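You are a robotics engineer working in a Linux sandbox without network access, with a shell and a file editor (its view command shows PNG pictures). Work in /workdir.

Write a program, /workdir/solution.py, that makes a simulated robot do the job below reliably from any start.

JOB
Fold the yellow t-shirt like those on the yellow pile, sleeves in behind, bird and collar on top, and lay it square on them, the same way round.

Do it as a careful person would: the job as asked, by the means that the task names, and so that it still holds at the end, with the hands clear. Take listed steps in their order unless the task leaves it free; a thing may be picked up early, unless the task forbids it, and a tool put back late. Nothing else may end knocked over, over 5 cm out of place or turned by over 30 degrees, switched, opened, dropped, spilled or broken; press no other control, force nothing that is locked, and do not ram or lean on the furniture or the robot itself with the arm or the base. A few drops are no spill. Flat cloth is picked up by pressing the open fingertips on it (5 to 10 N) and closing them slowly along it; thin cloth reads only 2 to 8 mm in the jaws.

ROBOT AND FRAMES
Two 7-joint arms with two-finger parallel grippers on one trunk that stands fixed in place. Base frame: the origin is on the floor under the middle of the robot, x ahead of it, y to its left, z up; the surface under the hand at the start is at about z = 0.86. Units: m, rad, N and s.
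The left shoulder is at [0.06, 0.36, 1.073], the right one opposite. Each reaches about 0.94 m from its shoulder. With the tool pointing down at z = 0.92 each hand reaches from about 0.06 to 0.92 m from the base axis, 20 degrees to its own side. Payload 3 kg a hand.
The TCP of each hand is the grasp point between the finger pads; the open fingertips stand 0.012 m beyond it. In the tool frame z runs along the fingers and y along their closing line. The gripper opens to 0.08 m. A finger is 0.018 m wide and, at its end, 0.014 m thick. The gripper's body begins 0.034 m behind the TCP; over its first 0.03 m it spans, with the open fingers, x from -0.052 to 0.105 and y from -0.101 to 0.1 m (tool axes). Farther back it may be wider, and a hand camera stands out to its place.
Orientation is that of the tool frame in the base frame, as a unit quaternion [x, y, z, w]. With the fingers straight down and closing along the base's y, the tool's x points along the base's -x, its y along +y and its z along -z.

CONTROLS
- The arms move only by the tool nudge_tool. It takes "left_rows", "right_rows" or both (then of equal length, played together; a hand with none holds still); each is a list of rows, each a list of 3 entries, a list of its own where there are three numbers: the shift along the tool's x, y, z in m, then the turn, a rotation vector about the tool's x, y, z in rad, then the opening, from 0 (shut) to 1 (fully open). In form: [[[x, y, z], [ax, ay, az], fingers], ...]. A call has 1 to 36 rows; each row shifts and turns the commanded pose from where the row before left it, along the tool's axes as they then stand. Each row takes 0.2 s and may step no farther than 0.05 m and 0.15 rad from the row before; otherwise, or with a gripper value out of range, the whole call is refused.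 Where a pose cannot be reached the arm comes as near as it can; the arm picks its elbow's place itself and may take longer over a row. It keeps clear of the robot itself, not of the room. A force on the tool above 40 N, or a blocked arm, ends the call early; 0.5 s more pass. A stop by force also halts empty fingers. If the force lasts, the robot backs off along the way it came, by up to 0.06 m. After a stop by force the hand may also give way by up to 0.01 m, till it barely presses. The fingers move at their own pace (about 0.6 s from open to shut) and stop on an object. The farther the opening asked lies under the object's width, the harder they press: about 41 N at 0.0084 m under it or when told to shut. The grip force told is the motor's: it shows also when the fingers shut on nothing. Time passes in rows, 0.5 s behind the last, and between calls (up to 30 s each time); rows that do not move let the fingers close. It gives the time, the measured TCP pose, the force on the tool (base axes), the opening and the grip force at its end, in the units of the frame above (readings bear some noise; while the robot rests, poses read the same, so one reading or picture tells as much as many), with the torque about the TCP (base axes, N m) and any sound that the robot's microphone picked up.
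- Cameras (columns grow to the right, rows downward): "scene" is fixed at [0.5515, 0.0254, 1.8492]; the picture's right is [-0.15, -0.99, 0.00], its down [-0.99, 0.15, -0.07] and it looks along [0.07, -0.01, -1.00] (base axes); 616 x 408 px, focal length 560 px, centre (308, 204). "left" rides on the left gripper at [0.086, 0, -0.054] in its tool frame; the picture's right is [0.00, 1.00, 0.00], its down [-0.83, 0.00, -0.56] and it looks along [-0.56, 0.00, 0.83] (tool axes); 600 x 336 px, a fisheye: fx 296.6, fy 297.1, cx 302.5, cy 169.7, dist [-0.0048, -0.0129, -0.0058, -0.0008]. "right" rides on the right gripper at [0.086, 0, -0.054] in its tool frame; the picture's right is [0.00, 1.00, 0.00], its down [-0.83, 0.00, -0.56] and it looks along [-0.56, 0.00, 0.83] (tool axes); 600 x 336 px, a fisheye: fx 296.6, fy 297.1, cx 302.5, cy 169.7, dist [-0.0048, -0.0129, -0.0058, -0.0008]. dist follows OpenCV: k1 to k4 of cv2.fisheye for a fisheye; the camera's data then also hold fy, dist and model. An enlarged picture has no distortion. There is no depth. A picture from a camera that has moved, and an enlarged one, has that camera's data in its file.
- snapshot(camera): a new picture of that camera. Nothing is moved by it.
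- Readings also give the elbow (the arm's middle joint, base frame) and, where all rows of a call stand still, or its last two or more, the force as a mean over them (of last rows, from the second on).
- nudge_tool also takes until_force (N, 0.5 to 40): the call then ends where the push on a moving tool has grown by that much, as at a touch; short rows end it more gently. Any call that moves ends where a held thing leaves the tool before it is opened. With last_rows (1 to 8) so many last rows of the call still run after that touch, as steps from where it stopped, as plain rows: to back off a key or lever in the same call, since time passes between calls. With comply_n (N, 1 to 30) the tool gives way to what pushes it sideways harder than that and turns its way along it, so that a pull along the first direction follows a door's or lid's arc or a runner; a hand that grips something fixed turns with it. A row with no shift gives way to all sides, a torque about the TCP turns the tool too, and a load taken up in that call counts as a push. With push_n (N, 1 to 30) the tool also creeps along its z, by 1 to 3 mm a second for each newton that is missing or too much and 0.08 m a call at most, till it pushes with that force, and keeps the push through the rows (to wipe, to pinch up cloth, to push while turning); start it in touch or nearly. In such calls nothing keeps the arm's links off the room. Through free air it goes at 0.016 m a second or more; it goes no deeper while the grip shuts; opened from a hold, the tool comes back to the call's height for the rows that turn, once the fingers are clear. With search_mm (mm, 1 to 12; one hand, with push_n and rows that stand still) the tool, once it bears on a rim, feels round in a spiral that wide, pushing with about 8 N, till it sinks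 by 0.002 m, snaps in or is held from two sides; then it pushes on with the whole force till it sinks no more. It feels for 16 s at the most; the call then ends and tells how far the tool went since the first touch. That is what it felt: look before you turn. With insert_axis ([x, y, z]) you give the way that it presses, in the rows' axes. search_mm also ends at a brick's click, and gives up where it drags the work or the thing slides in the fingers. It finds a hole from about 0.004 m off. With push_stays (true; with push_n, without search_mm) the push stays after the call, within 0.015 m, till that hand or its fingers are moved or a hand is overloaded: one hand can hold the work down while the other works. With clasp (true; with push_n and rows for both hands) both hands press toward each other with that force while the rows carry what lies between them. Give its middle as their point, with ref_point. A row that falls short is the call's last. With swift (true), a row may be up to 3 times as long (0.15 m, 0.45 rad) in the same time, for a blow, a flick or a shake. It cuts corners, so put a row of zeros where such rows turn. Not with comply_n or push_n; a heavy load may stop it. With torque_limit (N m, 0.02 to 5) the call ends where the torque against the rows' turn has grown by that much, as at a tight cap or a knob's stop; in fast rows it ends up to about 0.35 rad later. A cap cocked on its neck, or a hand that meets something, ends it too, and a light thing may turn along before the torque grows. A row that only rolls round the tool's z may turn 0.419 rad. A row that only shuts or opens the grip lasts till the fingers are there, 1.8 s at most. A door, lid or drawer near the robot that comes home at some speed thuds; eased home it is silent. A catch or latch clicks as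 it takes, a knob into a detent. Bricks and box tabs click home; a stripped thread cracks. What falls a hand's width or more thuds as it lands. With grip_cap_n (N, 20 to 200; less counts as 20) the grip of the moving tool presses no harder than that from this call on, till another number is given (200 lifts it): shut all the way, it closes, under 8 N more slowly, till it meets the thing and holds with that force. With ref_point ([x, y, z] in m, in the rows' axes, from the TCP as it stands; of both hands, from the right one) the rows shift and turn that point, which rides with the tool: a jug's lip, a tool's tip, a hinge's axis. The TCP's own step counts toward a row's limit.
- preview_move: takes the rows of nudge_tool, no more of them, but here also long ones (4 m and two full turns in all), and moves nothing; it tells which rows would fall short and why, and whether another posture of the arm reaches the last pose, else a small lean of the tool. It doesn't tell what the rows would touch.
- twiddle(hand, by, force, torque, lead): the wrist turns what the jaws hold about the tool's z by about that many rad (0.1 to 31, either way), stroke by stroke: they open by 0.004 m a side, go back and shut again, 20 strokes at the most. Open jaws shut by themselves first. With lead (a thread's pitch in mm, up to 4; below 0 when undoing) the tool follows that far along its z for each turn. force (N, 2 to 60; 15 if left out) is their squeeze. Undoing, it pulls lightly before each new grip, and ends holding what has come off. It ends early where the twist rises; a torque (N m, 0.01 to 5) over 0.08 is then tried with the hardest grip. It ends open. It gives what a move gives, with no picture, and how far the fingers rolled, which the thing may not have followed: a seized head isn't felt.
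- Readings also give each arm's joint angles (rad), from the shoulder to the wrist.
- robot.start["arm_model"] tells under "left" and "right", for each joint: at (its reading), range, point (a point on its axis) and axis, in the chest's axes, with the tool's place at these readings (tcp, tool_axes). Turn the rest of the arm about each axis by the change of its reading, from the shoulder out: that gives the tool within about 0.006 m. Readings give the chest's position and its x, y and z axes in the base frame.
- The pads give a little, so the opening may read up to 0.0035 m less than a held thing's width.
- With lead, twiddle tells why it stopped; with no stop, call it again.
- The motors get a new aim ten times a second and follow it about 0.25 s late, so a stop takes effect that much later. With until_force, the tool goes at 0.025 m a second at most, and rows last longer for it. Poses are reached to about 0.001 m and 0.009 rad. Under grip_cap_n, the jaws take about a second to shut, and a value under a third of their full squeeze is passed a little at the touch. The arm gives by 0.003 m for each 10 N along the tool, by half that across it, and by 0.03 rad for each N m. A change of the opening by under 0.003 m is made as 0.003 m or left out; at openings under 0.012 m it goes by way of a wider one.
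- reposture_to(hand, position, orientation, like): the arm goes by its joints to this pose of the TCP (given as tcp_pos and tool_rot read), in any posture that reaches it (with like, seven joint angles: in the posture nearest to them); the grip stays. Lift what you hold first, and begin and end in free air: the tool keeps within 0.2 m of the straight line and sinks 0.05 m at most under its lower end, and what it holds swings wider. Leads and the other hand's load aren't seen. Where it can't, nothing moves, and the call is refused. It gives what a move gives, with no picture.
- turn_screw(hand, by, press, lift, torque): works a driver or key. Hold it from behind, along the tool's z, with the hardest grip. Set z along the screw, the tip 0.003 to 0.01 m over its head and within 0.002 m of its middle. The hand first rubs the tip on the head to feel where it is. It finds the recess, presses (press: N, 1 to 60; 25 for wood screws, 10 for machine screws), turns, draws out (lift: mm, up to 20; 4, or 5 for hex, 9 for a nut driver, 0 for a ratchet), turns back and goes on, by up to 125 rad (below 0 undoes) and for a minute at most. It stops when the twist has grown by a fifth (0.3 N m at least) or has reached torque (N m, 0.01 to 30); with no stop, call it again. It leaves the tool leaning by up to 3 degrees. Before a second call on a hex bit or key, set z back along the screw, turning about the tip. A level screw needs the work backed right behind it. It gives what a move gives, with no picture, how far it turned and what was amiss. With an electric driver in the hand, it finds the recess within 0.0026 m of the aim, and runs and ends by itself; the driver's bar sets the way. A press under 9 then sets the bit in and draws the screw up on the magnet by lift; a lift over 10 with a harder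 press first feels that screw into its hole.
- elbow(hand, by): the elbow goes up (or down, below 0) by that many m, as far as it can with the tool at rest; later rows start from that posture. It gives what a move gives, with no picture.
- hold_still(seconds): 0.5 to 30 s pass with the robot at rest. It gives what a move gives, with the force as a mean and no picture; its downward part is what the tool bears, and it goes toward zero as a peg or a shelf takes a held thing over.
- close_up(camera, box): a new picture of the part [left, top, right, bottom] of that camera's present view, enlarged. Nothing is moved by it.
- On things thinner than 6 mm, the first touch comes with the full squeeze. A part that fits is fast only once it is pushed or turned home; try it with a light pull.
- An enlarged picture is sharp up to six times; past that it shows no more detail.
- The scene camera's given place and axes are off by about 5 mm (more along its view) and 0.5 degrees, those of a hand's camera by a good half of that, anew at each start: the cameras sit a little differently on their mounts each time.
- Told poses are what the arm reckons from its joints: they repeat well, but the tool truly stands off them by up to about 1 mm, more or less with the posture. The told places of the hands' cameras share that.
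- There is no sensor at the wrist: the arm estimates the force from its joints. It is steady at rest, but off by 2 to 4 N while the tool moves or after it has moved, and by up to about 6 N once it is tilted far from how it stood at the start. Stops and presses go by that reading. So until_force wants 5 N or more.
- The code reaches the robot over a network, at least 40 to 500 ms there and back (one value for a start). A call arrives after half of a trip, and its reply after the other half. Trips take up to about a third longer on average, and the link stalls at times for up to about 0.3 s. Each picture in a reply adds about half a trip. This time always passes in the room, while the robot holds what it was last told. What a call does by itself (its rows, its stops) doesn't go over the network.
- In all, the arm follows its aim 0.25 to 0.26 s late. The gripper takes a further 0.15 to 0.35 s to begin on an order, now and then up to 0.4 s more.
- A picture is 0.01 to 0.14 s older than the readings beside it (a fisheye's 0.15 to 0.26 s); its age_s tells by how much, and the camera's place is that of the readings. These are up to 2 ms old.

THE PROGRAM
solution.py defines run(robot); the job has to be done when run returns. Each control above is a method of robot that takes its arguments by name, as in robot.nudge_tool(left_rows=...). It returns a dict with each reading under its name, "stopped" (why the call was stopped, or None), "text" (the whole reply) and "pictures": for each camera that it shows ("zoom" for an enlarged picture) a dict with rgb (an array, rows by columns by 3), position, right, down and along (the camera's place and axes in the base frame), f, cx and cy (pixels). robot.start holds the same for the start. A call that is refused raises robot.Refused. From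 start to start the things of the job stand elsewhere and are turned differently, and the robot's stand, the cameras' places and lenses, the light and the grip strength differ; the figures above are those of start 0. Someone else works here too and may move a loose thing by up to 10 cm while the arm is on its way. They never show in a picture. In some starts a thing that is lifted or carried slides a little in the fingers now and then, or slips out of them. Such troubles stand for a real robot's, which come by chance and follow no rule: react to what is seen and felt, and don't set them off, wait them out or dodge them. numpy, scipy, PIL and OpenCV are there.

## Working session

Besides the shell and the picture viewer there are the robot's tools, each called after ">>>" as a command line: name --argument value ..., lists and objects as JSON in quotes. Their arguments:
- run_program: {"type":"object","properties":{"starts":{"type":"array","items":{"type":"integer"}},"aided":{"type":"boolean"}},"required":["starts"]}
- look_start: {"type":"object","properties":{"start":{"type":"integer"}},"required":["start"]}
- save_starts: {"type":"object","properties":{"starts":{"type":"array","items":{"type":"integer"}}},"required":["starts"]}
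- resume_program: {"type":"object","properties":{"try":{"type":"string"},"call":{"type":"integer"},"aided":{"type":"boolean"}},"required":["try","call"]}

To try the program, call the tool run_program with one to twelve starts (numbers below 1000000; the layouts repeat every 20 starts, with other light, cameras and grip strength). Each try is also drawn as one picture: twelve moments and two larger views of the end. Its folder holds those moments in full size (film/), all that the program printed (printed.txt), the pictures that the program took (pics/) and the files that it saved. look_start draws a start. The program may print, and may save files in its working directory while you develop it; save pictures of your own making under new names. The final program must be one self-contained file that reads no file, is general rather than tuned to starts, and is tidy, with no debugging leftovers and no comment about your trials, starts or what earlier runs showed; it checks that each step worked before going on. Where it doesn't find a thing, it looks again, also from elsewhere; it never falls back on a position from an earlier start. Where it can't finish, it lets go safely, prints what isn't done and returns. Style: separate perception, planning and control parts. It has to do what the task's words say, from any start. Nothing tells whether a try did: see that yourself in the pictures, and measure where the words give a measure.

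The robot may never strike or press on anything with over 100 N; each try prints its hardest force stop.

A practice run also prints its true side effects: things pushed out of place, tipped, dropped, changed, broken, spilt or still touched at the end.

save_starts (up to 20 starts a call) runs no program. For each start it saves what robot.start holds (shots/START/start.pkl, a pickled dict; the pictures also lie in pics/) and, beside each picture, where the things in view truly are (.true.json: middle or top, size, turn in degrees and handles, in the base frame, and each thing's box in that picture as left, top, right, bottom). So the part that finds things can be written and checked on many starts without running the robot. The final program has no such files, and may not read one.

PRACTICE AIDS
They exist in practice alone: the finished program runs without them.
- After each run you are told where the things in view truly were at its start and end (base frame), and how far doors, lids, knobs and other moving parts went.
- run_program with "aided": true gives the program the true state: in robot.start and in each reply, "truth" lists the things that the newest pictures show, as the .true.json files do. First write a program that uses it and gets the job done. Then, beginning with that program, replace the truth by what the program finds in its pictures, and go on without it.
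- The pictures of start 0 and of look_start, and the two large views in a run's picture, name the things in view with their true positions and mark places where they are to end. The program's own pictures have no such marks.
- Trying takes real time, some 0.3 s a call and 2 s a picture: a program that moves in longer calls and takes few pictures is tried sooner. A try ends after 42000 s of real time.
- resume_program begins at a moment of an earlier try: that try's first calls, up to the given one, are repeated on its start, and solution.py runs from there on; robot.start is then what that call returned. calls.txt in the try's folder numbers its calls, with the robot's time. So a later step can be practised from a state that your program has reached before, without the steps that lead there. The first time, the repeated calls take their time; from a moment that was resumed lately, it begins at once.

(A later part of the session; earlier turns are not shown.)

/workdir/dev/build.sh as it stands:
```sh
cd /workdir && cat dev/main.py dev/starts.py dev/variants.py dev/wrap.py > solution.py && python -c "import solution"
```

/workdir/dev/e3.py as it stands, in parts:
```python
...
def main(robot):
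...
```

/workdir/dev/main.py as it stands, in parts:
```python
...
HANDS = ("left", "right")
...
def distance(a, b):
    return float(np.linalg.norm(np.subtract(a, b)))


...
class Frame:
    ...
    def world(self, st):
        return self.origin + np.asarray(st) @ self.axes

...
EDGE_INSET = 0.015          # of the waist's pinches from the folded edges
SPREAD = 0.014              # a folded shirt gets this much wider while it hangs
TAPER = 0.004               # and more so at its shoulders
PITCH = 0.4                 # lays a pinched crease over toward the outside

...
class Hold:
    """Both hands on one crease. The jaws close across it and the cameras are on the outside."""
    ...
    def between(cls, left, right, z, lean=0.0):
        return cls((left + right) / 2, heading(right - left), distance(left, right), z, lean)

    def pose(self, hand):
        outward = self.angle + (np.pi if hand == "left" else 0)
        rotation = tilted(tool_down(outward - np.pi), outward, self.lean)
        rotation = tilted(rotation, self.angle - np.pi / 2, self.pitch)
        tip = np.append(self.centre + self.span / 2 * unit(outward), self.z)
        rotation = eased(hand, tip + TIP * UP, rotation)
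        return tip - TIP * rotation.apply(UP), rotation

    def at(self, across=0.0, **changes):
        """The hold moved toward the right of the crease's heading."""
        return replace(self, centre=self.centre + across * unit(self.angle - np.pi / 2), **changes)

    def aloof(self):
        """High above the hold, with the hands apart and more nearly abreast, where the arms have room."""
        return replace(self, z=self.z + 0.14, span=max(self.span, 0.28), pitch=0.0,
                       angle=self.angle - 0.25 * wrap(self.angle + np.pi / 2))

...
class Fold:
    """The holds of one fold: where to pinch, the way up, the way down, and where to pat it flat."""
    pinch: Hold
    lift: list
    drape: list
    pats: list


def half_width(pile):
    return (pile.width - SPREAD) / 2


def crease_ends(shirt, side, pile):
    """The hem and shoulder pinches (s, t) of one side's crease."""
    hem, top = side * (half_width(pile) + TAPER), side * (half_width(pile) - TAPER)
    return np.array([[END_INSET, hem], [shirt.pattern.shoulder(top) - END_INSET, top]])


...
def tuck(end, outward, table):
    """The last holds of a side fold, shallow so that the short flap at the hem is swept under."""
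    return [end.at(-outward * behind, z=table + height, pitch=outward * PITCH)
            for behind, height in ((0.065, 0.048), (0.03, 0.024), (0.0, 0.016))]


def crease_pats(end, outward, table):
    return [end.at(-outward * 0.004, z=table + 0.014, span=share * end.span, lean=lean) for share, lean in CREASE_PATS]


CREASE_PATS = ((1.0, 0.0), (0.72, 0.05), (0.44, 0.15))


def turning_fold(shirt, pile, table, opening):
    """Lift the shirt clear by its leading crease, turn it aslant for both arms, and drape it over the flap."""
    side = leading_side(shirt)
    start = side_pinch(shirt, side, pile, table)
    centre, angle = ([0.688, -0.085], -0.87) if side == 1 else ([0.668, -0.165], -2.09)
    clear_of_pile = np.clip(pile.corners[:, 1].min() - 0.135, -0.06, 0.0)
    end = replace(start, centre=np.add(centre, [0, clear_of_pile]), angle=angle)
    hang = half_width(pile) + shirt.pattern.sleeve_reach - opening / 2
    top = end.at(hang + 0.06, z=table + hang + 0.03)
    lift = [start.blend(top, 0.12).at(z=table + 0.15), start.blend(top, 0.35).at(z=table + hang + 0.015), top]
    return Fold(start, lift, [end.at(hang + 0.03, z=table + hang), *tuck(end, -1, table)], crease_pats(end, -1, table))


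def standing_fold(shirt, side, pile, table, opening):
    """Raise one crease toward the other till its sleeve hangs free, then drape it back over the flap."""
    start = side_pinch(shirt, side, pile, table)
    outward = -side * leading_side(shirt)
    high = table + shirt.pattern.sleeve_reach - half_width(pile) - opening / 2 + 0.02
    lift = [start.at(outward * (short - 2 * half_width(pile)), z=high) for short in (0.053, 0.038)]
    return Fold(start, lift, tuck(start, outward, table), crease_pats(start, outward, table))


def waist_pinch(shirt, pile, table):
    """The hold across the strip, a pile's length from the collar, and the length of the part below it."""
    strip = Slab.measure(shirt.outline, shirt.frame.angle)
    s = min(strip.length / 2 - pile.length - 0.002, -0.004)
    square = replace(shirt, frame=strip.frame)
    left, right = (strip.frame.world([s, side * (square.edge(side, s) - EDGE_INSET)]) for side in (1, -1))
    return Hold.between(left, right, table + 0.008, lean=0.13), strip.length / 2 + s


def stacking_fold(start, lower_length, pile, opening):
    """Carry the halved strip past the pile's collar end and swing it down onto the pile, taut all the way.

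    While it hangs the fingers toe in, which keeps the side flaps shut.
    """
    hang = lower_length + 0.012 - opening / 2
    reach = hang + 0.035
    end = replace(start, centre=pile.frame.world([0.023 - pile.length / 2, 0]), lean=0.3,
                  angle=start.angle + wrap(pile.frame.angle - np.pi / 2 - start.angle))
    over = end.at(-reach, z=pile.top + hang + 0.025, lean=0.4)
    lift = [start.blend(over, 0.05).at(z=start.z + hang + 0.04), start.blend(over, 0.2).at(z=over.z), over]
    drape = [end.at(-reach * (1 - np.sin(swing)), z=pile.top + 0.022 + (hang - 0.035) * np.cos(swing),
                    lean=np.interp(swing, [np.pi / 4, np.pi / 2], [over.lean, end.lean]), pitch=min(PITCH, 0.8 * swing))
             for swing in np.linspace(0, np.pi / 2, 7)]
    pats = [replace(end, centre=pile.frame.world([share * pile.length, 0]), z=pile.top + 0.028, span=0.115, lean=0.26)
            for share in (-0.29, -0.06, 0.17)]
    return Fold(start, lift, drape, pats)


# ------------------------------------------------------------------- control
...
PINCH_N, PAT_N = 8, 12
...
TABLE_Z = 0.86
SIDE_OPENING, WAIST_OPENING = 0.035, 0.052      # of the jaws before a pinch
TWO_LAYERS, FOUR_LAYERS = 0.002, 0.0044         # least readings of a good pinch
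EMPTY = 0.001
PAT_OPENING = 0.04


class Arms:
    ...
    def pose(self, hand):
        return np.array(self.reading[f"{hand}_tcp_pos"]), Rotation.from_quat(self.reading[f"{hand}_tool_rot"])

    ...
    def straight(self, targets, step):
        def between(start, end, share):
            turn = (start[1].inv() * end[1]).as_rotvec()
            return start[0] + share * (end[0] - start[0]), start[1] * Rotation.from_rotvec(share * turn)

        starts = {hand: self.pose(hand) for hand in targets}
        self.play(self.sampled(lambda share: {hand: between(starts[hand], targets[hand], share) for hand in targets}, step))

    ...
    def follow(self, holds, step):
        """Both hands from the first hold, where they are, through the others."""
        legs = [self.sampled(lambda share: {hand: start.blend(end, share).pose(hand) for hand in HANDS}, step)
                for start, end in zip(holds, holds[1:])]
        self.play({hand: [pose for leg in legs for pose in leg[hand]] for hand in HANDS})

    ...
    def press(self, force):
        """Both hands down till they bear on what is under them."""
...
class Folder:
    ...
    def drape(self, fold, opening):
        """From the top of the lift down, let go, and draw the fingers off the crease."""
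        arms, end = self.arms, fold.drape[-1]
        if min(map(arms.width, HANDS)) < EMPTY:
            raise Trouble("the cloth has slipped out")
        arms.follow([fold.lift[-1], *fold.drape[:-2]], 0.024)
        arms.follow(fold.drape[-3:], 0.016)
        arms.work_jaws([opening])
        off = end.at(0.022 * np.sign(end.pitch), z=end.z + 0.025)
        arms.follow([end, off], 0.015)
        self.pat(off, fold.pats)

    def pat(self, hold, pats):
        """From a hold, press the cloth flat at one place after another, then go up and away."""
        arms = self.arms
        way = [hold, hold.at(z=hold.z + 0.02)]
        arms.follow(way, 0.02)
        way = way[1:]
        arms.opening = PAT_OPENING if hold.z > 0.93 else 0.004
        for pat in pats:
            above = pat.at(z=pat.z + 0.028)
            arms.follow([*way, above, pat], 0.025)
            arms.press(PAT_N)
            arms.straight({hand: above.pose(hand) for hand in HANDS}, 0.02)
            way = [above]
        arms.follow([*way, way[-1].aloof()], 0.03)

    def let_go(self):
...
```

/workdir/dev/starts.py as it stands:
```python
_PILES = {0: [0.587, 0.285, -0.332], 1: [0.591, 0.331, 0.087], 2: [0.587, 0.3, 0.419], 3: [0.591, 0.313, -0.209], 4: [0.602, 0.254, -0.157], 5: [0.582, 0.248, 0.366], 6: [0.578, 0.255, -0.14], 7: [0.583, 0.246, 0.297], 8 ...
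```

```bash
cd /workdir && cp dev/main.py dev/main_v2.py && python - <<'E'
s=open('dev/main.py').read()
def rep(a,b):
    global s
    assert s.count(a)==1,(a,s.count(a))
    s=s.replace(a,b)
rep('''SPREAD = 0.014              # a folded shirt gets this much wider while it hangs
TAPER = 0.004               # and more so at its shoulders
''','''HEM_IN, TOP_IN = 0.009, 0.011   # of a side crease from the pile's edge; it rolls outward while the shirt hangs
SLACK = 0.0                 # between the hands while the halved strip hangs
''')
rep('''    drape: list
    pats: list
''','''    drape: list
    pats: tuple = ()
''')
rep('''    return (pile.width - SPREAD) / 2
''','''    return (pile.width - HEM_IN - TOP_IN) / 2
''')
rep('''    hem, top = side * (half_width(pile) + TAPER), side * (half_width(pile) - TAPER)
''','''    hem, top = side * (pile.width / 2 - HEM_IN), side * (pile.width / 2 - TOP_IN)
''')
rep('''def crease_pats(end, outward, table):
    return [end.at(-outward * 0.004, z=table + 0.014, span=share * end.span, lean=lean) for share, lean in CREASE_PATS]


CREASE_PATS = ((1.0, 0.0), (0.72, 0.05), (0.44, 0.15))


''','')
rep(''', *tuck(end, -1, table)], crease_pats(end, -1, table))''',''', *tuck(end, -1, table)])''')
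rep('''tuck(start, outward, table), crease_pats(start, outward, table))''','''tuck(start, outward, table))''')
rep('''    return Hold.between(left, right, table + 0.008, lean=0.13), strip.length / 2 + s
''','''    lean = max(0.13, 8.6 * (0.121 - distance(left, right)))       # keeps the grippers' bodies apart
    return Hold.between(left, right, table + 0.008, lean), strip.length / 2 + s
''')
rep('''lean=0.3,
                  angle=''','''lean=start.lean + 0.17,
                  angle=''')
rep('''z=pile.top + hang + 0.025, lean=0.4)''','''z=pile.top + hang + 0.025, lean=start.lean + 0.27, span=start.span - SLACK)''')
rep('''                    lean=np.interp(swing, [np.pi / 4, np.pi / 2], [over.lean, end.lean]), pitch=min(PITCH, 0.8 * swing))
             for swing in np.linspace(0, np.pi / 2, 7)]
    pats = [replace(end, centre=pile.frame.world([share * pile.length, 0]), z=pile.top + 0.028, span=0.115, lean=0.26)
            for share in (-0.29, -0.06, 0.17)]
''','''                    pitch=min(PITCH, 0.8 * swing))
             for swing in np.linspace(0, np.pi / 2, 7)]
    drape = [replace(hold, lean=over.lean + share * (end.lean - over.lean), span=over.span + share * SLACK)
             for hold, share in zip(drape, (0, 0, 0, 0, 1 / 3, 2 / 3, 1))]
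    pats = [replace(end, centre=pile.frame.world([share * pile.length, 0]), z=pile.top + 0.028, span=0.115, lean=0.26)
            for share in (-0.29, -0.06, 0.17)]
''')
rep('''SIDE_OPENING, WAIST_OPENING = 0.035, 0.052      # of the jaws before a pinch
''','''SIDE_OPENING, WAIST_OPENING = 0.035, 0.052      # of the jaws before a pinch
PAT_OPENING = 0.04
''')
rep('''EMPTY = 0.001
PAT_OPENING = 0.04
''','''EMPTY = 0.001
''')
rep('''        arms.follow([end, off], 0.015)
        self.pat(off, fold.pats)

    def pat(self, hold, pats):
        """From a hold, press the cloth flat at one place after another, then go up and away."""
        arms = self.arms
        way = [hold, hold.at(z=hold.z + 0.02)]
        arms.follow(way, 0.02)
        way = way[1:]
        arms.opening = PAT_OPENING if hold.z > 0.93 else 0.004
        for pat in pats:
            above = pat.at(z=pat.z + 0.028)
            arms.follow([*way, above, pat], 0.025)
            arms.press(PAT_N)
            arms.straight({hand: above.pose(hand) for hand in HANDS}, 0.02)
            way = [above]
        arms.follow([*way, way[-1].aloof()], 0.03)
''','''        above = off.at(z=off.z + 0.02)
        arms.follow([end, off, above], 0.015)
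        for pat in fold.pats:
            above = self.pat(above, pat)
        arms.follow([above, above.aloof()], 0.03)

    def pat(self, here, hold):
        """Press the cloth flat at a hold and rise from it."""
        arms, above = self.arms, hold.at(z=hold.z + 0.028)
        arms.opening = PAT_OPENING
        arms.follow([here, above, hold], 0.025)
        arms.press(PAT_N)
        arms.straight({hand: above.pose(hand) for hand in HANDS}, 0.02)
        return above
''')
open('dev/main.py','w').write(s)
E
cat > dev/variants.py <<'E'
_2=dict(HEM_IN=0.007, SLACK=0.018); _3=dict(EDGE_INSET=0.023)
_VARIANTS = {2:_2, 5:_2, 13:_2, 17:_2, 7:_3, 16:_3, 12:_3, 8:_3}
E
sh dev/build.sh
```

```text
(no output)
```

>>> run_program --starts '[81,91,95,80,82,85,93,97,87,96,92,88]' --aided true

```text
start 81: the program ran to its end; ended at 252 s after 122 calls; force stops 0; side effects: none; picture: runs/014_start81/film.png
truly, at the start (base frame, m): yellow t-shirt middle [0.635, -0.18, 0.862], its own corners (two of the hem, then the upper outer ends) [[0.819, -0.312, 0.862], [0.816, -0.043, 0.865], [0.545, 0.028, 0.863], [0.55, -0.39, 0.863]], the middle of its top edge [0.474, -0.182, 0.862], 100% lying open; folded yellow t-shirt middle [0.59, 0.332, 0.898], turned -85.0 degrees; folded yellow t-shirt middle [0.6, 0.338, 0.878], turned -88.0 degrees; shirt pile board middle [0.6, 0.337, 0.881], turned -86.0 degrees; separated paint bottle middle [0.88, 0.25, 0.908], turned 90.0 degrees; separated paint bottle middle [0.88, 0.18, 0.908], turned 90.0 degrees
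truly, at the end (base frame, m): yellow t-shirt middle [0.584, 0.337, 0.92], its own corners (two of the hem, then the upper outer ends) [[0.652, 0.372, 0.92], [0.664, 0.302, 0.914], [0.635, 0.354, 0.918], [0.629, 0.309, 0.923]], the middle of its top edge [0.67, 0.356, 0.91], 29% lying open; folded yellow t-shirt middle [0.591, 0.332, 0.898], turned -85.0 degrees; folded yellow t-shirt middle [0.6, 0.338, 0.878], turned -88.0 degrees; shirt pile board middle [0.6, 0.337, 0.881], turned -86.0 degrees; blunt pencil middle [0.851, 0.35, 0.864], turned -84.0 degrees; separated paint bottle middle [0.88, 0.25, 0.908], turned 90.0 degrees; blunt pencil middle [0.851, 0.39, 0.864], turned -87.0 degrees; blunt pencil middle [0.851, 0.43, 0.864], turned -90.0 degrees
truly, parts that move: ultrasonic run key slides from 0 (shut) to 4 (open) mm: -0 at the start, -0 to -0 on the way, -0 at the end; paint shaker switch turns from 0 (shut) to 36 (open) degrees: -0 at the start, -0 to -0 on the way, -0 at the end; paint shaker cup turns from 0 (shut) to 360 (open) degrees: -0 at the start, -0 to -0 on the way, -0 at the end; shavings drawer slides from 0 (shut) to 78 (open) mm: 0 at the start, 0 to 0 on the way, 0 at the end
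Done: the shirt lies folded on the pile.

start 91: the program ran to its end; ended at 221 s after 121 calls; force stops 0; side effects: none; picture: runs/014_start91/film.png
truly, at the start (base frame, m): yellow t-shirt middle [0.635, -0.18, 0.862], its own corners (two of the hem, then the upper outer ends) [[0.815, -0.317, 0.862], [0.819, -0.048, 0.865], [0.551, 0.031, 0.863], [0.544, -0.387, 0.863]], the middle of its top edge [0.474, -0.177, 0.862], 100% lying open; folded yellow t-shirt middle [0.546, 0.288, 0.898], turned -80.0 degrees; folded yellow t-shirt middle [0.555, 0.298, 0.878], turned -83.0 degrees; shirt pile board middle [0.556, 0.294, 0.881], turned -81.0 degrees; airbrush colour cup middle [0.88, 0.01, 0.876], turned 90.0 degrees; blunt pencil middle [0.851, 0.35, 0.864], turned -84.0 degrees; separated paint bottle middle [0.88, 0.25, 0.908], turned 90.0 degrees
truly, at the end (base frame, m): yellow t-shirt middle [0.541, 0.29, 0.921], its own corners (two of the hem, then the upper outer ends) [[0.611, 0.326, 0.915], [0.619, 0.261, 0.915], [0.58, 0.332, 0.919], [0.595, 0.282, 0.922]], the middle of its top edge [0.63, 0.31, 0.91], 29% lying open; folded yellow t-shirt middle [0.546, 0.288, 0.898], turned -80.0 degrees; folded yellow t-shirt middle [0.555, 0.298, 0.878], turned -83.0 degrees; shirt pile board middle [0.556, 0.294, 0.881], turned -81.0 degrees
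truly, parts that move: painting bench top left drawer slides from 0 (shut) to 601 (open) mm: 0 at the start, 0 to 0 on the way, 0 at the end; painting bench top far left drawer slides from 0 (shut) to 601 (open) mm: 0 at the start, 0 to 0 on the way, 0 at the end; ultrasonic run key slides from 0 (shut) to 4 (open) mm: -0 at the start, -0 to -0 on the way, -0 at the end; paint shaker switch turns from 0 (shut) to 36 (open) degrees: -0 at the start, -0 to -0 on the way, -0 at the end; paint shaker cup turns from 0 (shut) to 360 (open) degrees: -0 at the start, -0 to -0 on the way, -0 at the end
Done: the shirt lies folded on the pile.

start 95: the program ran to its end; ended at 232 s after 121 calls; force stops 0; side effects: none; picture: runs/014_start95/film.png
truly, at the start (base frame, m): yellow t-shirt middle [0.642, -0.18, 0.862], its own corners (two of the hem, then the upper outer ends) [[0.451, -0.058, 0.862], [0.47, -0.326, 0.865], [0.744, -0.382, 0.863], [0.715, 0.035, 0.863]], the middle of its top edge [0.803, -0.169, 0.862], 100% lying open; folded yellow t-shirt middle [0.59, 0.273, 0.898], turned -77.0 degrees; folded yellow t-shirt middle [0.598, 0.285, 0.878], turned -79.0 degrees; shirt pile board middle [0.599, 0.281, 0.881], turned -78.0 degrees
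truly, at the end (base frame, m): yellow t-shirt middle [0.581, 0.275, 0.919], its own corners (two of the hem, then the upper outer ends) [[0.643, 0.326, 0.918], [0.663, 0.246, 0.917], [0.627, 0.296, 0.918], [0.624, 0.262, 0.913]], the middle of its top edge [0.669, 0.302, 0.91], 31% lying open; folded yellow t-shirt middle [0.59, 0.273, 0.898], turned -77.0 degrees; folded yellow t-shirt middle [0.598, 0.285, 0.878], turned -79.0 degrees; shirt pile board middle [0.599, 0.281, 0.881], turned -78.0 degrees; separated paint bottle middle [0.88, 0.25, 0.908], turned 90.0 degrees; separated paint bottle middle [0.88, 0.18, 0.908], turned 90.0 degrees; blunt pencil middle [0.851, 0.35, 0.864], turned -84.0 degrees
truly, parts that move: paint shaker switch turns from 0 (shut) to 36 (open) degrees: -0 at the start, -0 to -0 on the way, -0 at the end; ultrasonic run key slides from 0 (shut) to 4 (open) mm: -0 at the start, -0 to -0 on the way, -0 at the end; painting bench top left drawer slides from 0 (shut) to 601 (open) mm: 0 at the start, 0 to 0 on the way, 0 at the end; painting bench bottom left drawer slides from 0 (shut) to 601 (open) mm: 0 at the start, 0 to 0 on the way, 0 at the end; painting bench top far left drawer slides from 0 (shut) to 601 (open) mm: 0 at the start, 0 to 0 on the way, 0 at the end; painting bench bottom far left drawer slides from 0 (shut) to 601 (open) mm: 0 at the start, 0 to 0 on the way, 0 at the end; paint shaker cup turns from 0 (shut) to 360 (open) degrees: -0 at the start, -0 to -0 on the way, -0 at the end; shavings drawer slides from 0 (shut) to 78 (open) mm: 0 at the start, 0 to 0 on the way, 0 at the end
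Done: the shirt lies folded on the pile.

start 80: the program ran to its end; ended at 227 s after 121 calls; force stops 0; side effects: none; picture: runs/014_start80/film.png
truly, at the start (base frame, m): yellow t-shirt middle [0.642, -0.181, 0.862], its own corners (two of the hem, then the upper outer ends) [[0.484, -0.018, 0.862], [0.441, -0.284, 0.865], [0.695, -0.401, 0.863], [0.762, 0.012, 0.863]], the middle of its top edge [0.801, -0.206, 0.862], 100% lying open; folded yellow t-shirt middle [0.588, 0.285, 0.898], turned -109.0 degrees; folded yellow t-shirt middle [0.596, 0.279, 0.878], turned -111.0 degrees; shirt pile board middle [0.599, 0.286, 0.881], turned -110.0 degrees; airbrush colour cup middle [0.88, 0.01, 0.876], turned 90.0 degrees
truly, at the end (base frame, m): yellow t-shirt middle [0.58, 0.287, 0.92], its own corners (two of the hem, then the upper outer ends) [[0.669, 0.283, 0.919], [0.643, 0.228, 0.917], [0.625, 0.307, 0.922], [0.608, 0.245, 0.919]], the middle of its top edge [0.663, 0.258, 0.919], 27% lying open; folded yellow t-shirt middle [0.588, 0.285, 0.898], turned -109.0 degrees; folded yellow t-shirt middle [0.596, 0.279, 0.878], turned -111.0 degrees; shirt pile board middle [0.599, 0.286, 0.881], turned -110.0 degrees; separated paint bottle middle [0.88, 0.25, 0.908], turned 90.0 degrees; blunt pencil middle [0.851, 0.35, 0.864], turned -84.0 degrees; separated paint bottle middle [0.88, 0.18, 0.908], turned 90.0 degrees
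truly, parts that move: ultrasonic run key slides from 0 (shut) to 4 (open) mm: -0 at the start, -0 to -0 on the way, -0 at the end; paint shaker switch turns from 0 (shut) to 36 (open) degrees: -0 at the start, -0 to -0 on the way, -0 at the end; paint shaker cup turns from 0 (shut) to 360 (open) degrees: -0 at the start, -0 to -0 on the way, -0 at the end; shavings drawer slides from 0 (shut) to 78 (open) mm: 0 at the start, 0 to 0 on the way, 0 at the end
Done: the shirt lies folded on the pile.

start 82: the program ran to its end; ended at 217 s after 123 calls; force stops 0; side effects: none; picture: runs/014_start82/film.png
truly, at the start (base frame, m): yellow t-shirt middle [0.642, -0.18, 0.862], its own corners (two of the hem, then the upper outer ends) [[0.462, -0.042, 0.862], [0.458, -0.311, 0.865], [0.727, -0.39, 0.863], [0.733, 0.028, 0.863]], the middle of its top edge [0.803, -0.182, 0.862], 100% lying open; folded yellow t-shirt middle [0.587, 0.3, 0.898], turned -66.0 degrees; folded yellow t-shirt middle [0.593, 0.312, 0.878], turned -69.0 degrees; shirt pile board middle [0.595, 0.309, 0.881], turned -67.0 degrees
truly, at the end (base frame, m): yellow t-shirt middle [0.575, 0.299, 0.922], its own corners (two of the hem, then the upper outer ends) [[0.641, 0.354, 0.916], [0.64, 0.316, 0.927], [0.593, 0.339, 0.923], [0.629, 0.287, 0.928]], the middle of its top edge [0.651, 0.339, 0.913], 26% lying open; folded yellow t-shirt middle [0.59, 0.301, 0.898], turned -66.0 degrees; folded yellow t-shirt middle [0.595, 0.313, 0.878], turned -69.0 degrees; shirt pile board middle [0.595, 0.309, 0.881], turned -67.0 degrees; separated paint bottle middle [0.88, 0.25, 0.908], turned 90.0 degrees; blunt pencil middle [0.851, 0.35, 0.864], turned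 -84.0 degrees; blunt pencil middle [0.851, 0.39, 0.864], turned -87.0 degrees
truly, parts that move: paint shaker switch turns from 0 (shut) to 36 (open) degrees: -0 at the start, -0 to -0 on the way, -0 at the end; ultrasonic run key slides from 0 (shut) to 4 (open) mm: -0 at the start, -0 to -0 on the way, -0 at the end; paint shaker cup turns from 0 (shut) to 360 (open) degrees: -0 at the start, -0 to -0 on the way, -0 at the end; painting bench top left drawer slides from 0 (shut) to 601 (open) mm: 0 at the start, 0 to 0 on the way, 0 at the end; painting bench bottom left drawer slides from 0 (shut) to 601 (open) mm: 0 at the start, 0 to 0 on the way, 0 at the end; painting bench top far left drawer slides from 0 (shut) to 601 (open) mm: 0 at the start, 0 to 0 on the way, 0 at the end; painting bench bottom far left drawer slides from 0 (shut) to 601 (open) mm: 0 at the start, 0 to 0 on the way, 0 at the end; shavings drawer slides from 0 (shut) to 78 (open) mm: 0 at the start, 0 to 0 on the way, 0 at the end
Done: the shirt lies folded on the pile.

start 85: the program ran to its end; ended at 225 s after 121 calls; force stops 0; side effects: none; picture: runs/014_start85/film.png
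truly, at the start (base frame, m): yellow t-shirt middle [0.642, -0.18, 0.862], its own corners (two of the hem, then the upper outer ends) [[0.456, -0.051, 0.862], [0.465, -0.32, 0.865], [0.737, -0.386, 0.863], [0.723, 0.032, 0.863]], the middle of its top edge [0.803, -0.174, 0.862], 100% lying open; folded yellow t-shirt middle [0.582, 0.248, 0.898], turned -69.0 degrees; folded yellow t-shirt middle [0.589, 0.26, 0.878], turned -72.0 degrees; shirt pile board middle [0.59, 0.256, 0.881], turned -71.0 degrees; separated paint bottle middle [0.88, 0.25, 0.908], turned 90.0 degrees; separated paint bottle middle [0.88, 0.18, 0.908], turned 90.0 degrees; blunt pencil middle [0.851, 0.35, 0.864], turned -84.0 degrees; blunt pencil middle [0.851, 0.39, 0.864], turned -87.0 degrees; airbrush colour cup middle [0.88, 0.01, 0.876], turned 90.0 degrees; blunt pencil middle [0.851, 0.43, 0.864], turned -90.0 degrees; airbrush colour cup middle [0.88, 0.07, 0.876], turned 90.0 degrees; ultrasonic run key middle [0.971, -0.042, 0.89], slid to -0.0 (shut 0.0, open 0.004)
truly, at the end (base frame, m): yellow t-shirt middle [0.577, 0.245, 0.922], its own corners (two of the hem, then the upper outer ends) [[0.643, 0.289, 0.918], [0.64, 0.257, 0.932], [0.601, 0.286, 0.924], [0.626, 0.24, 0.925]], the middle of its top edge [0.656, 0.269, 0.91], 27% lying open; folded yellow t-shirt middle [0.582, 0.248, 0.898], turned -69.0 degrees; folded yellow t-shirt middle [0.589, 0.26, 0.878], turned -72.0 degrees; shirt pile board middle [0.59, 0.256, 0.881], turned -71.0 degrees; separated paint bottle middle [0.88, 0.25, 0.908], turned 90.0 degrees; separated paint bottle middle [0.88, 0.18, 0.908], turned 90.0 degrees
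truly, parts that move: ultrasonic run key slides from 0 (shut) to 4 (open) mm: -0 at the start, -0 to -0 on the way, -0 at the end; paint shaker switch turns from 0 (shut) to 36 (open) degrees: -0 at the start, -0 to -0 on the way, -0 at the end; painting bench top left drawer slides from 0 (shut) to 601 (open) mm: 0 at the start, 0 to 0 on the way, 0 at the end; painting bench bottom left drawer slides from 0 (shut) to 601 (open) mm: 0 at the start, 0 to 0 on the way, 0 at the end; painting bench top far left drawer slides from 0 (shut) to 601 (open) mm: 0 at the start, 0 to 0 on the way, 0 at the end; painting bench bottom far left drawer slides from 0 (shut) to 601 (open) mm: 0 at the start, 0 to 0 on the way, 0 at the end; paint shaker cup turns from 0 (shut) to 360 (open) degrees: -0 at the start, -0 to -0 on the way, -0 at the end; shavings drawer slides from 0 (shut) to 78 (open) mm: 0 at the start, 0 to 0 on the way, 0 at the end
Done: the shirt lies folded on the pile.

start 93: the program ran to its end; ended at 227 s after 122 calls; force stops 0; side effects: none; picture: runs/014_start93/film.png
truly, at the start (base frame, m): yellow t-shirt middle [0.635, -0.18, 0.862], its own corners (two of the hem, then the upper outer ends) [[0.824, -0.305, 0.862], [0.81, -0.037, 0.865], [0.537, 0.025, 0.863], [0.558, -0.393, 0.863]], the middle of its top edge [0.474, -0.188, 0.862], 100% lying open; folded yellow t-shirt middle [0.607, 0.281, 0.898], turned -86.0 degrees; folded yellow t-shirt middle [0.617, 0.286, 0.878], turned -89.0 degrees; shirt pile board middle [0.617, 0.286, 0.881], turned -87.0 degrees; blunt pencil middle [0.851, 0.35, 0.864], turned -84.0 degrees; blunt pencil middle [0.851, 0.39, 0.864], turned -87.0 degrees; blunt pencil middle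 [0.851, 0.43, 0.864], turned -90.0 degrees; separated paint bottle middle [0.88, 0.25, 0.908], turned 90.0 degrees
truly, at the end (base frame, m): yellow t-shirt middle [0.597, 0.287, 0.921], its own corners (two of the hem, then the upper outer ends) [[0.669, 0.302, 0.922], [0.674, 0.265, 0.921], [0.647, 0.316, 0.921], [0.656, 0.26, 0.928]], the middle of its top edge [0.681, 0.298, 0.914], 28% lying open; folded yellow t-shirt middle [0.607, 0.281, 0.898], turned -86.0 degrees; folded yellow t-shirt middle [0.617, 0.286, 0.878], turned -89.0 degrees; shirt pile board middle [0.617, 0.286, 0.881], turned -87.0 degrees; separated paint bottle middle [0.88, 0.25, 0.908], turned 90.0 degrees; blunt pencil middle [0.851, 0.35, 0.864], turned -84.0 degrees; separated paint bottle middle [0.88, 0.18, 0.908], turned 90.0 degrees; blunt pencil middle [0.851, 0.39, 0.864], turned -87.0 degrees
truly, parts that move: paint shaker switch turns from 0 (shut) to 36 (open) degrees: -0 at the start, -0 to -0 on the way, -0 at the end; ultrasonic run key slides from 0 (shut) to 4 (open) mm: -0 at the start, -0 to -0 on the way, -0 at the end; paint shaker cup turns from 0 (shut) to 360 (open) degrees: -0 at the start, -0 to -0 on the way, -0 at the end; shavings drawer slides from 0 (shut) to 78 (open) mm: 0 at the start, 0 to 0 on the way, 0 at the end
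Done: the shirt lies folded on the pile.

start 97: the program ran to its end; ended at 236 s after 122 calls; force stops 0; side effects: none; picture: runs/014_start97/film.png
truly, at the start (base frame, m): yellow t-shirt middle [0.635, -0.18, 0.862], its own corners (two of the hem, then the upper outer ends) [[0.839, -0.279, 0.862], [0.789, -0.015, 0.865], [0.51, 0.009, 0.863], [0.587, -0.402, 0.863]], the middle of its top edge [0.477, -0.21, 0.862], 100% lying open; folded yellow t-shirt middle [0.596, 0.294, 0.898], turned -82.0 degrees; folded yellow t-shirt middle [0.606, 0.303, 0.878], turned -84.0 degrees; shirt pile board middle [0.606, 0.3, 0.881], turned -83.0 degrees; separated paint bottle middle [0.88, 0.25, 0.908], turned 90.0 degrees; airbrush colour cup middle [0.88, 0.01, 0.876], turned 90.0 degrees; blunt pencil middle [0.851, 0.35, 0.864], turned -84.0 degrees; separated paint bottle middle [0.88, 0.18, 0.908], turned 90.0 degrees; blunt pencil middle [0.851, 0.39, 0.864], turned -87.0 degrees; blunt pencil middle [0.851, 0.43, 0.864], turned -90.0 degrees; airbrush colour cup middle [0.88, 0.07, 0.876], turned 90.0 degrees; ultrasonic run key middle [0.971, -0.042, 0.89], slid to -0.0 (shut 0.0, open 0.004)
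truly, at the end (base frame, m): yellow t-shirt middle [0.589, 0.294, 0.921], its own corners (two of the hem, then the upper outer ends) [[0.665, 0.331, 0.915], [0.661, 0.285, 0.929], [0.631, 0.326, 0.918], [0.633, 0.276, 0.93]], the middle of its top edge [0.677, 0.317, 0.925], 28% lying open; folded yellow t-shirt middle [0.597, 0.293, 0.898], turned -82.0 degrees; folded yellow t-shirt middle [0.606, 0.303, 0.878], turned -84.0 degrees; shirt pile board middle [0.606, 0.3, 0.881], turned -83.0 degrees; separated paint bottle middle [0.88, 0.25, 0.908], turned 90.0 degrees; blunt pencil middle [0.851, 0.35, 0.864], turned -84.0 degrees; separated paint bottle middle [0.88, 0.18, 0.908], turned 90.0 degrees; blunt pencil middle [0.851, 0.39, 0.864], turned -87.0 degrees
truly, parts that move: ultrasonic run key slides from 0 (shut) to 4 (open) mm: -0 at the start, -0 to -0 on the way, -0 at the end; paint shaker switch turns from 0 (shut) to 36 (open) degrees: -0 at the start, -0 to -0 on the way, -0 at the end; paint shaker cup turns from 0 (shut) to 360 (open) degrees: -0 at the start, -0 to -0 on the way, -0 at the end; painting bench top left drawer slides from 0 (shut) to 601 (open) mm: 0 at the start, 0 to 0 on the way, 0 at the end; painting bench top far left drawer slides from 0 (shut) to 601 (open) mm: 0 at the start, 0 to 0 on the way, 0 at the end; shavings drawer slides from 0 (shut) to 78 (open) mm: 0 at the start, 0 to 0 on the way, 0 at the end
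Done: the shirt lies folded on the pile.

start 87: the program ran to its end; ended at 221 s after 122 calls; force stops 0; side effects: none; picture: runs/014_start87/film.png
truly, at the start (base frame, m): yellow t-shirt middle [0.642, -0.18, 0.862], its own corners (two of the hem, then the upper outer ends) [[0.482, -0.02, 0.862], [0.442, -0.286, 0.865], [0.698, -0.4, 0.863], [0.76, 0.014, 0.863]], the middle of its top edge [0.801, -0.204, 0.862], 100% lying open; folded yellow t-shirt middle [0.583, 0.246, 0.898], turned -73.0 degrees; folded yellow t-shirt middle [0.591, 0.258, 0.878], turned -76.0 degrees; shirt pile board middle [0.592, 0.254, 0.881], turned -75.0 degrees; blunt pencil middle [0.851, 0.35, 0.864], turned -84.0 degrees; blunt pencil middle [0.851, 0.39, 0.864], turned -87.0 degrees; separated paint bottle middle [0.88, 0.25, 0.908], turned 90.0 degrees; blunt pencil middle [0.851, 0.43, 0.864], turned -90.0 degrees; separated paint bottle middle [0.88, 0.18, 0.908], turned 90.0 degrees; airbrush colour cup middle [0.88, 0.01, 0.876], turned 90.0 degrees
truly, at the end (base frame, m): yellow t-shirt middle [0.579, 0.237, 0.921], its own corners (two of the hem, then the upper outer ends) [[0.646, 0.272, 0.925], [0.654, 0.236, 0.92], [0.634, 0.257, 0.928], [0.624, 0.235, 0.92]], the middle of its top edge [0.664, 0.258, 0.912], 28% lying open; folded yellow t-shirt middle [0.584, 0.247, 0.898], turned -73.0 degrees; folded yellow t-shirt middle [0.591, 0.258, 0.878], turned -76.0 degrees; shirt pile board middle [0.592, 0.254, 0.881], turned -75.0 degrees; separated paint bottle middle [0.88, 0.25, 0.908], turned 90.0 degrees; separated paint bottle middle [0.88, 0.18, 0.908], turned 90.0 degrees
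truly, parts that move: paint shaker switch turns from 0 (shut) to 36 (open) degrees: -0 at the start, -0 to -0 on the way, -0 at the end; ultrasonic run key slides from 0 (shut) to 4 (open) mm: -0 at the start, -0 to -0 on the way, -0 at the end; paint shaker cup turns from 0 (shut) to 360 (open) degrees: -0 at the start, -0 to -0 on the way, -0 at the end; shavings drawer slides from 0 (shut) to 78 (open) mm: 0 at the start, 0 to 0 on the way, 0 at the end
Done: the shirt lies folded on the pile.

start 96: the program ran to its end; ended at 277 s after 123 calls; force stops 0; side effects: none; picture: runs/014_start96/film.png
truly, at the start (base frame, m): yellow t-shirt middle [0.642, -0.18, 0.862], its own corners (two of the hem, then the upper outer ends) [[0.491, -0.011, 0.862], [0.437, -0.275, 0.865], [0.686, -0.403, 0.863], [0.771, 0.006, 0.863]], the middle of its top edge [0.8, -0.213, 0.862], 100% lying open; folded yellow t-shirt middle [0.592, 0.249, 0.898], turned -73.0 degrees; folded yellow t-shirt middle [0.6, 0.261, 0.878], turned -76.0 degrees; shirt pile board middle [0.601, 0.257, 0.881], turned -75.0 degrees; airbrush colour cup middle [0.88, 0.01, 0.876], turned 90.0 degrees
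truly, at the end (base frame, m): yellow t-shirt middle [0.588, 0.245, 0.922], its own corners (two of the hem, then the upper outer ends) [[0.666, 0.275, 0.922], [0.665, 0.249, 0.921], [0.614, 0.285, 0.925], [0.62, 0.237, 0.924]], the middle of its top edge [0.669, 0.273, 0.924], 26% lying open; folded yellow t-shirt middle [0.593, 0.25, 0.898], turned -73.0 degrees; folded yellow t-shirt middle [0.6, 0.261, 0.878], turned -76.0 degrees; shirt pile board middle [0.601, 0.257, 0.881], turned -75.0 degrees; separated paint bottle middle [0.88, 0.25, 0.908], turned 90.0 degrees; separated paint bottle middle [0.88, 0.18, 0.908], turned 90.0 degrees; blunt pencil middle [0.851, 0.35, 0.864], turned -84.0 degrees
truly, parts that move: paint shaker switch turns from 0 (shut) to 36 (open) degrees: -0 at the start, -0 to -0 on the way, -0 at the end; ultrasonic run key slides from 0 (shut) to 4 (open) mm: -0 at the start, -0 to -0 on the way, -0 at the end; paint shaker cup turns from 0 (shut) to 360 (open) degrees: -0 at the start, -0 to -0 on the way, -0 at the end; shavings drawer slides from 0 (shut) to 78 (open) mm: 0 at the start, 0 to 0 on the way, 0 at the end
Done: the shirt lies folded on the pile.

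start 92: the program ran to its end; ended at 256 s after 123 calls; force stops 0; side effects: none; picture: runs/014_start92/film.png
truly, at the start (base frame, m): yellow t-shirt middle [0.635, -0.18, 0.862], its own corners (two of the hem, then the upper outer ends) [[0.835, -0.287, 0.862], [0.795, -0.02, 0.865], [0.517, 0.014, 0.863], [0.579, -0.4, 0.863]], the middle of its top edge [0.476, -0.204, 0.862], 100% lying open; folded yellow t-shirt middle [0.582, 0.321, 0.898], turned -82.0 degrees; folded yellow t-shirt middle [0.591, 0.33, 0.878], turned -84.0 degrees; shirt pile board middle [0.592, 0.327, 0.881], turned -83.0 degrees; separated paint bottle middle [0.88, 0.25, 0.908], turned 90.0 degrees; separated paint bottle middle [0.88, 0.18, 0.908], turned 90.0 degrees; blunt pencil middle [0.851, 0.35, 0.864], turned -84.0 degrees; blunt pencil middle [0.851, 0.39, 0.864], turned -87.0 degrees; blunt pencil middle [0.851, 0.43, 0.864], turned -90.0 degrees
truly, at the end (base frame, m): yellow t-shirt middle [0.576, 0.321, 0.92], its own corners (two of the hem, then the upper outer ends) [[0.648, 0.379, 0.914], [0.657, 0.305, 0.919], [0.628, 0.345, 0.914], [0.614, 0.302, 0.927]], the middle of its top edge [0.658, 0.341, 0.91], 29% lying open; folded yellow t-shirt middle [0.583, 0.321, 0.898], turned -82.0 degrees; folded yellow t-shirt middle [0.592, 0.33, 0.878], turned -84.0 degrees; shirt pile board middle [0.592, 0.327, 0.881], turned -83.0 degrees; blunt pencil middle [0.851, 0.35, 0.864], turned -84.0 degrees; separated paint bottle middle [0.88, 0.25, 0.908], turned 90.0 degrees; blunt pencil middle [0.851, 0.39, 0.864], turned -87.0 degrees
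truly, parts that move: ultrasonic run key slides from 0 (shut) to 4 (open) mm: -0 at the start, -0 to -0 on the way, -0 at the end; paint shaker switch turns from 0 (shut) to 36 (open) degrees: -0 at the start, -0 to -0 on the way, -0 at the end; paint shaker cup turns from 0 (shut) to 360 (open) degrees: -0 at the start, -0 to -0 on the way, -0 at the end; painting bench top left drawer slides from 0 (shut) to 601 (open) mm: 0 at the start, 0 to 0 on the way, 0 at the end; painting bench top far left drawer slides from 0 (shut) to 601 (open) mm: 0 at the start, 0 to 0 on the way, 0 at the end; painting bench bottom far left drawer slides from 0 (shut) to 601 (open) mm: 0 at the start, 0 to 0 on the way, 0 at the end; shavings drawer slides from 0 (shut) to 78 (open) mm: 0 at the start, 0 to 0 on the way, 0 at the end
Done: the shirt lies folded on the pile.

start 88: the program ran to its end; ended at 229 s after 122 calls; force stops 0; side effects: none; picture: runs/014_start88/film.png
truly, at the start (base frame, m): yellow t-shirt middle [0.635, -0.179, 0.862], its own corners (two of the hem, then the upper outer ends) [[0.793, -0.342, 0.862], [0.837, -0.076, 0.865], [0.582, 0.042, 0.863], [0.514, -0.371, 0.863]], the middle of its top edge [0.476, -0.153, 0.862], 100% lying open; folded yellow t-shirt middle [0.598, 0.32, 0.898], turned -80.0 degrees; folded yellow t-shirt middle [0.607, 0.33, 0.878], turned -83.0 degrees; shirt pile board middle [0.607, 0.326, 0.881], turned -81.0 degrees; airbrush colour cup middle [0.88, 0.01, 0.876], turned 90.0 degrees
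truly, at the end (base frame, m): yellow t-shirt middle [0.591, 0.317, 0.92], its own corners (two of the hem, then the upper outer ends) [[0.674, 0.363, 0.923], [0.673, 0.295, 0.917], [0.638, 0.304, 0.916], [0.631, 0.297, 0.922]], the middle of its top edge [0.675, 0.339, 0.915], 27% lying open; folded yellow t-shirt middle [0.598, 0.32, 0.898], turned -80.0 degrees; folded yellow t-shirt middle [0.607, 0.33, 0.878], turned -83.0 degrees; shirt pile board middle [0.607, 0.326, 0.881], turned -81.0 degrees; separated paint bottle middle [0.88, 0.25, 0.908], turned 90.0 degrees; blunt pencil middle [0.851, 0.35, 0.864], turned -84.0 degrees; blunt pencil middle [0.851, 0.39, 0.864], turned -87.0 degrees; blunt pencil middle [0.851, 0.43, 0.864], turned -90.0 degrees; separated paint bottle middle [0.88, 0.18, 0.908], turned 90.0 degrees
truly, parts that move: paint shaker switch turns from 0 (shut) to 36 (open) degrees: -0 at the start, -0 to -0 on the way, -0 at the end; ultrasonic run key slides from 0 (shut) to 4 (open) mm: -0 at the start, -0 to -0 on the way, -0 at the end; paint shaker cup turns from 0 (shut) to 360 (open) degrees: -0 at the start, -0 to -0 on the way, -0 at the end; shavings drawer slides from 0 (shut) to 78 (open) mm: 0 at the start, 0 to 0 on the way, 0 at the end
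Done: the shirt lies folded on the pile.
```

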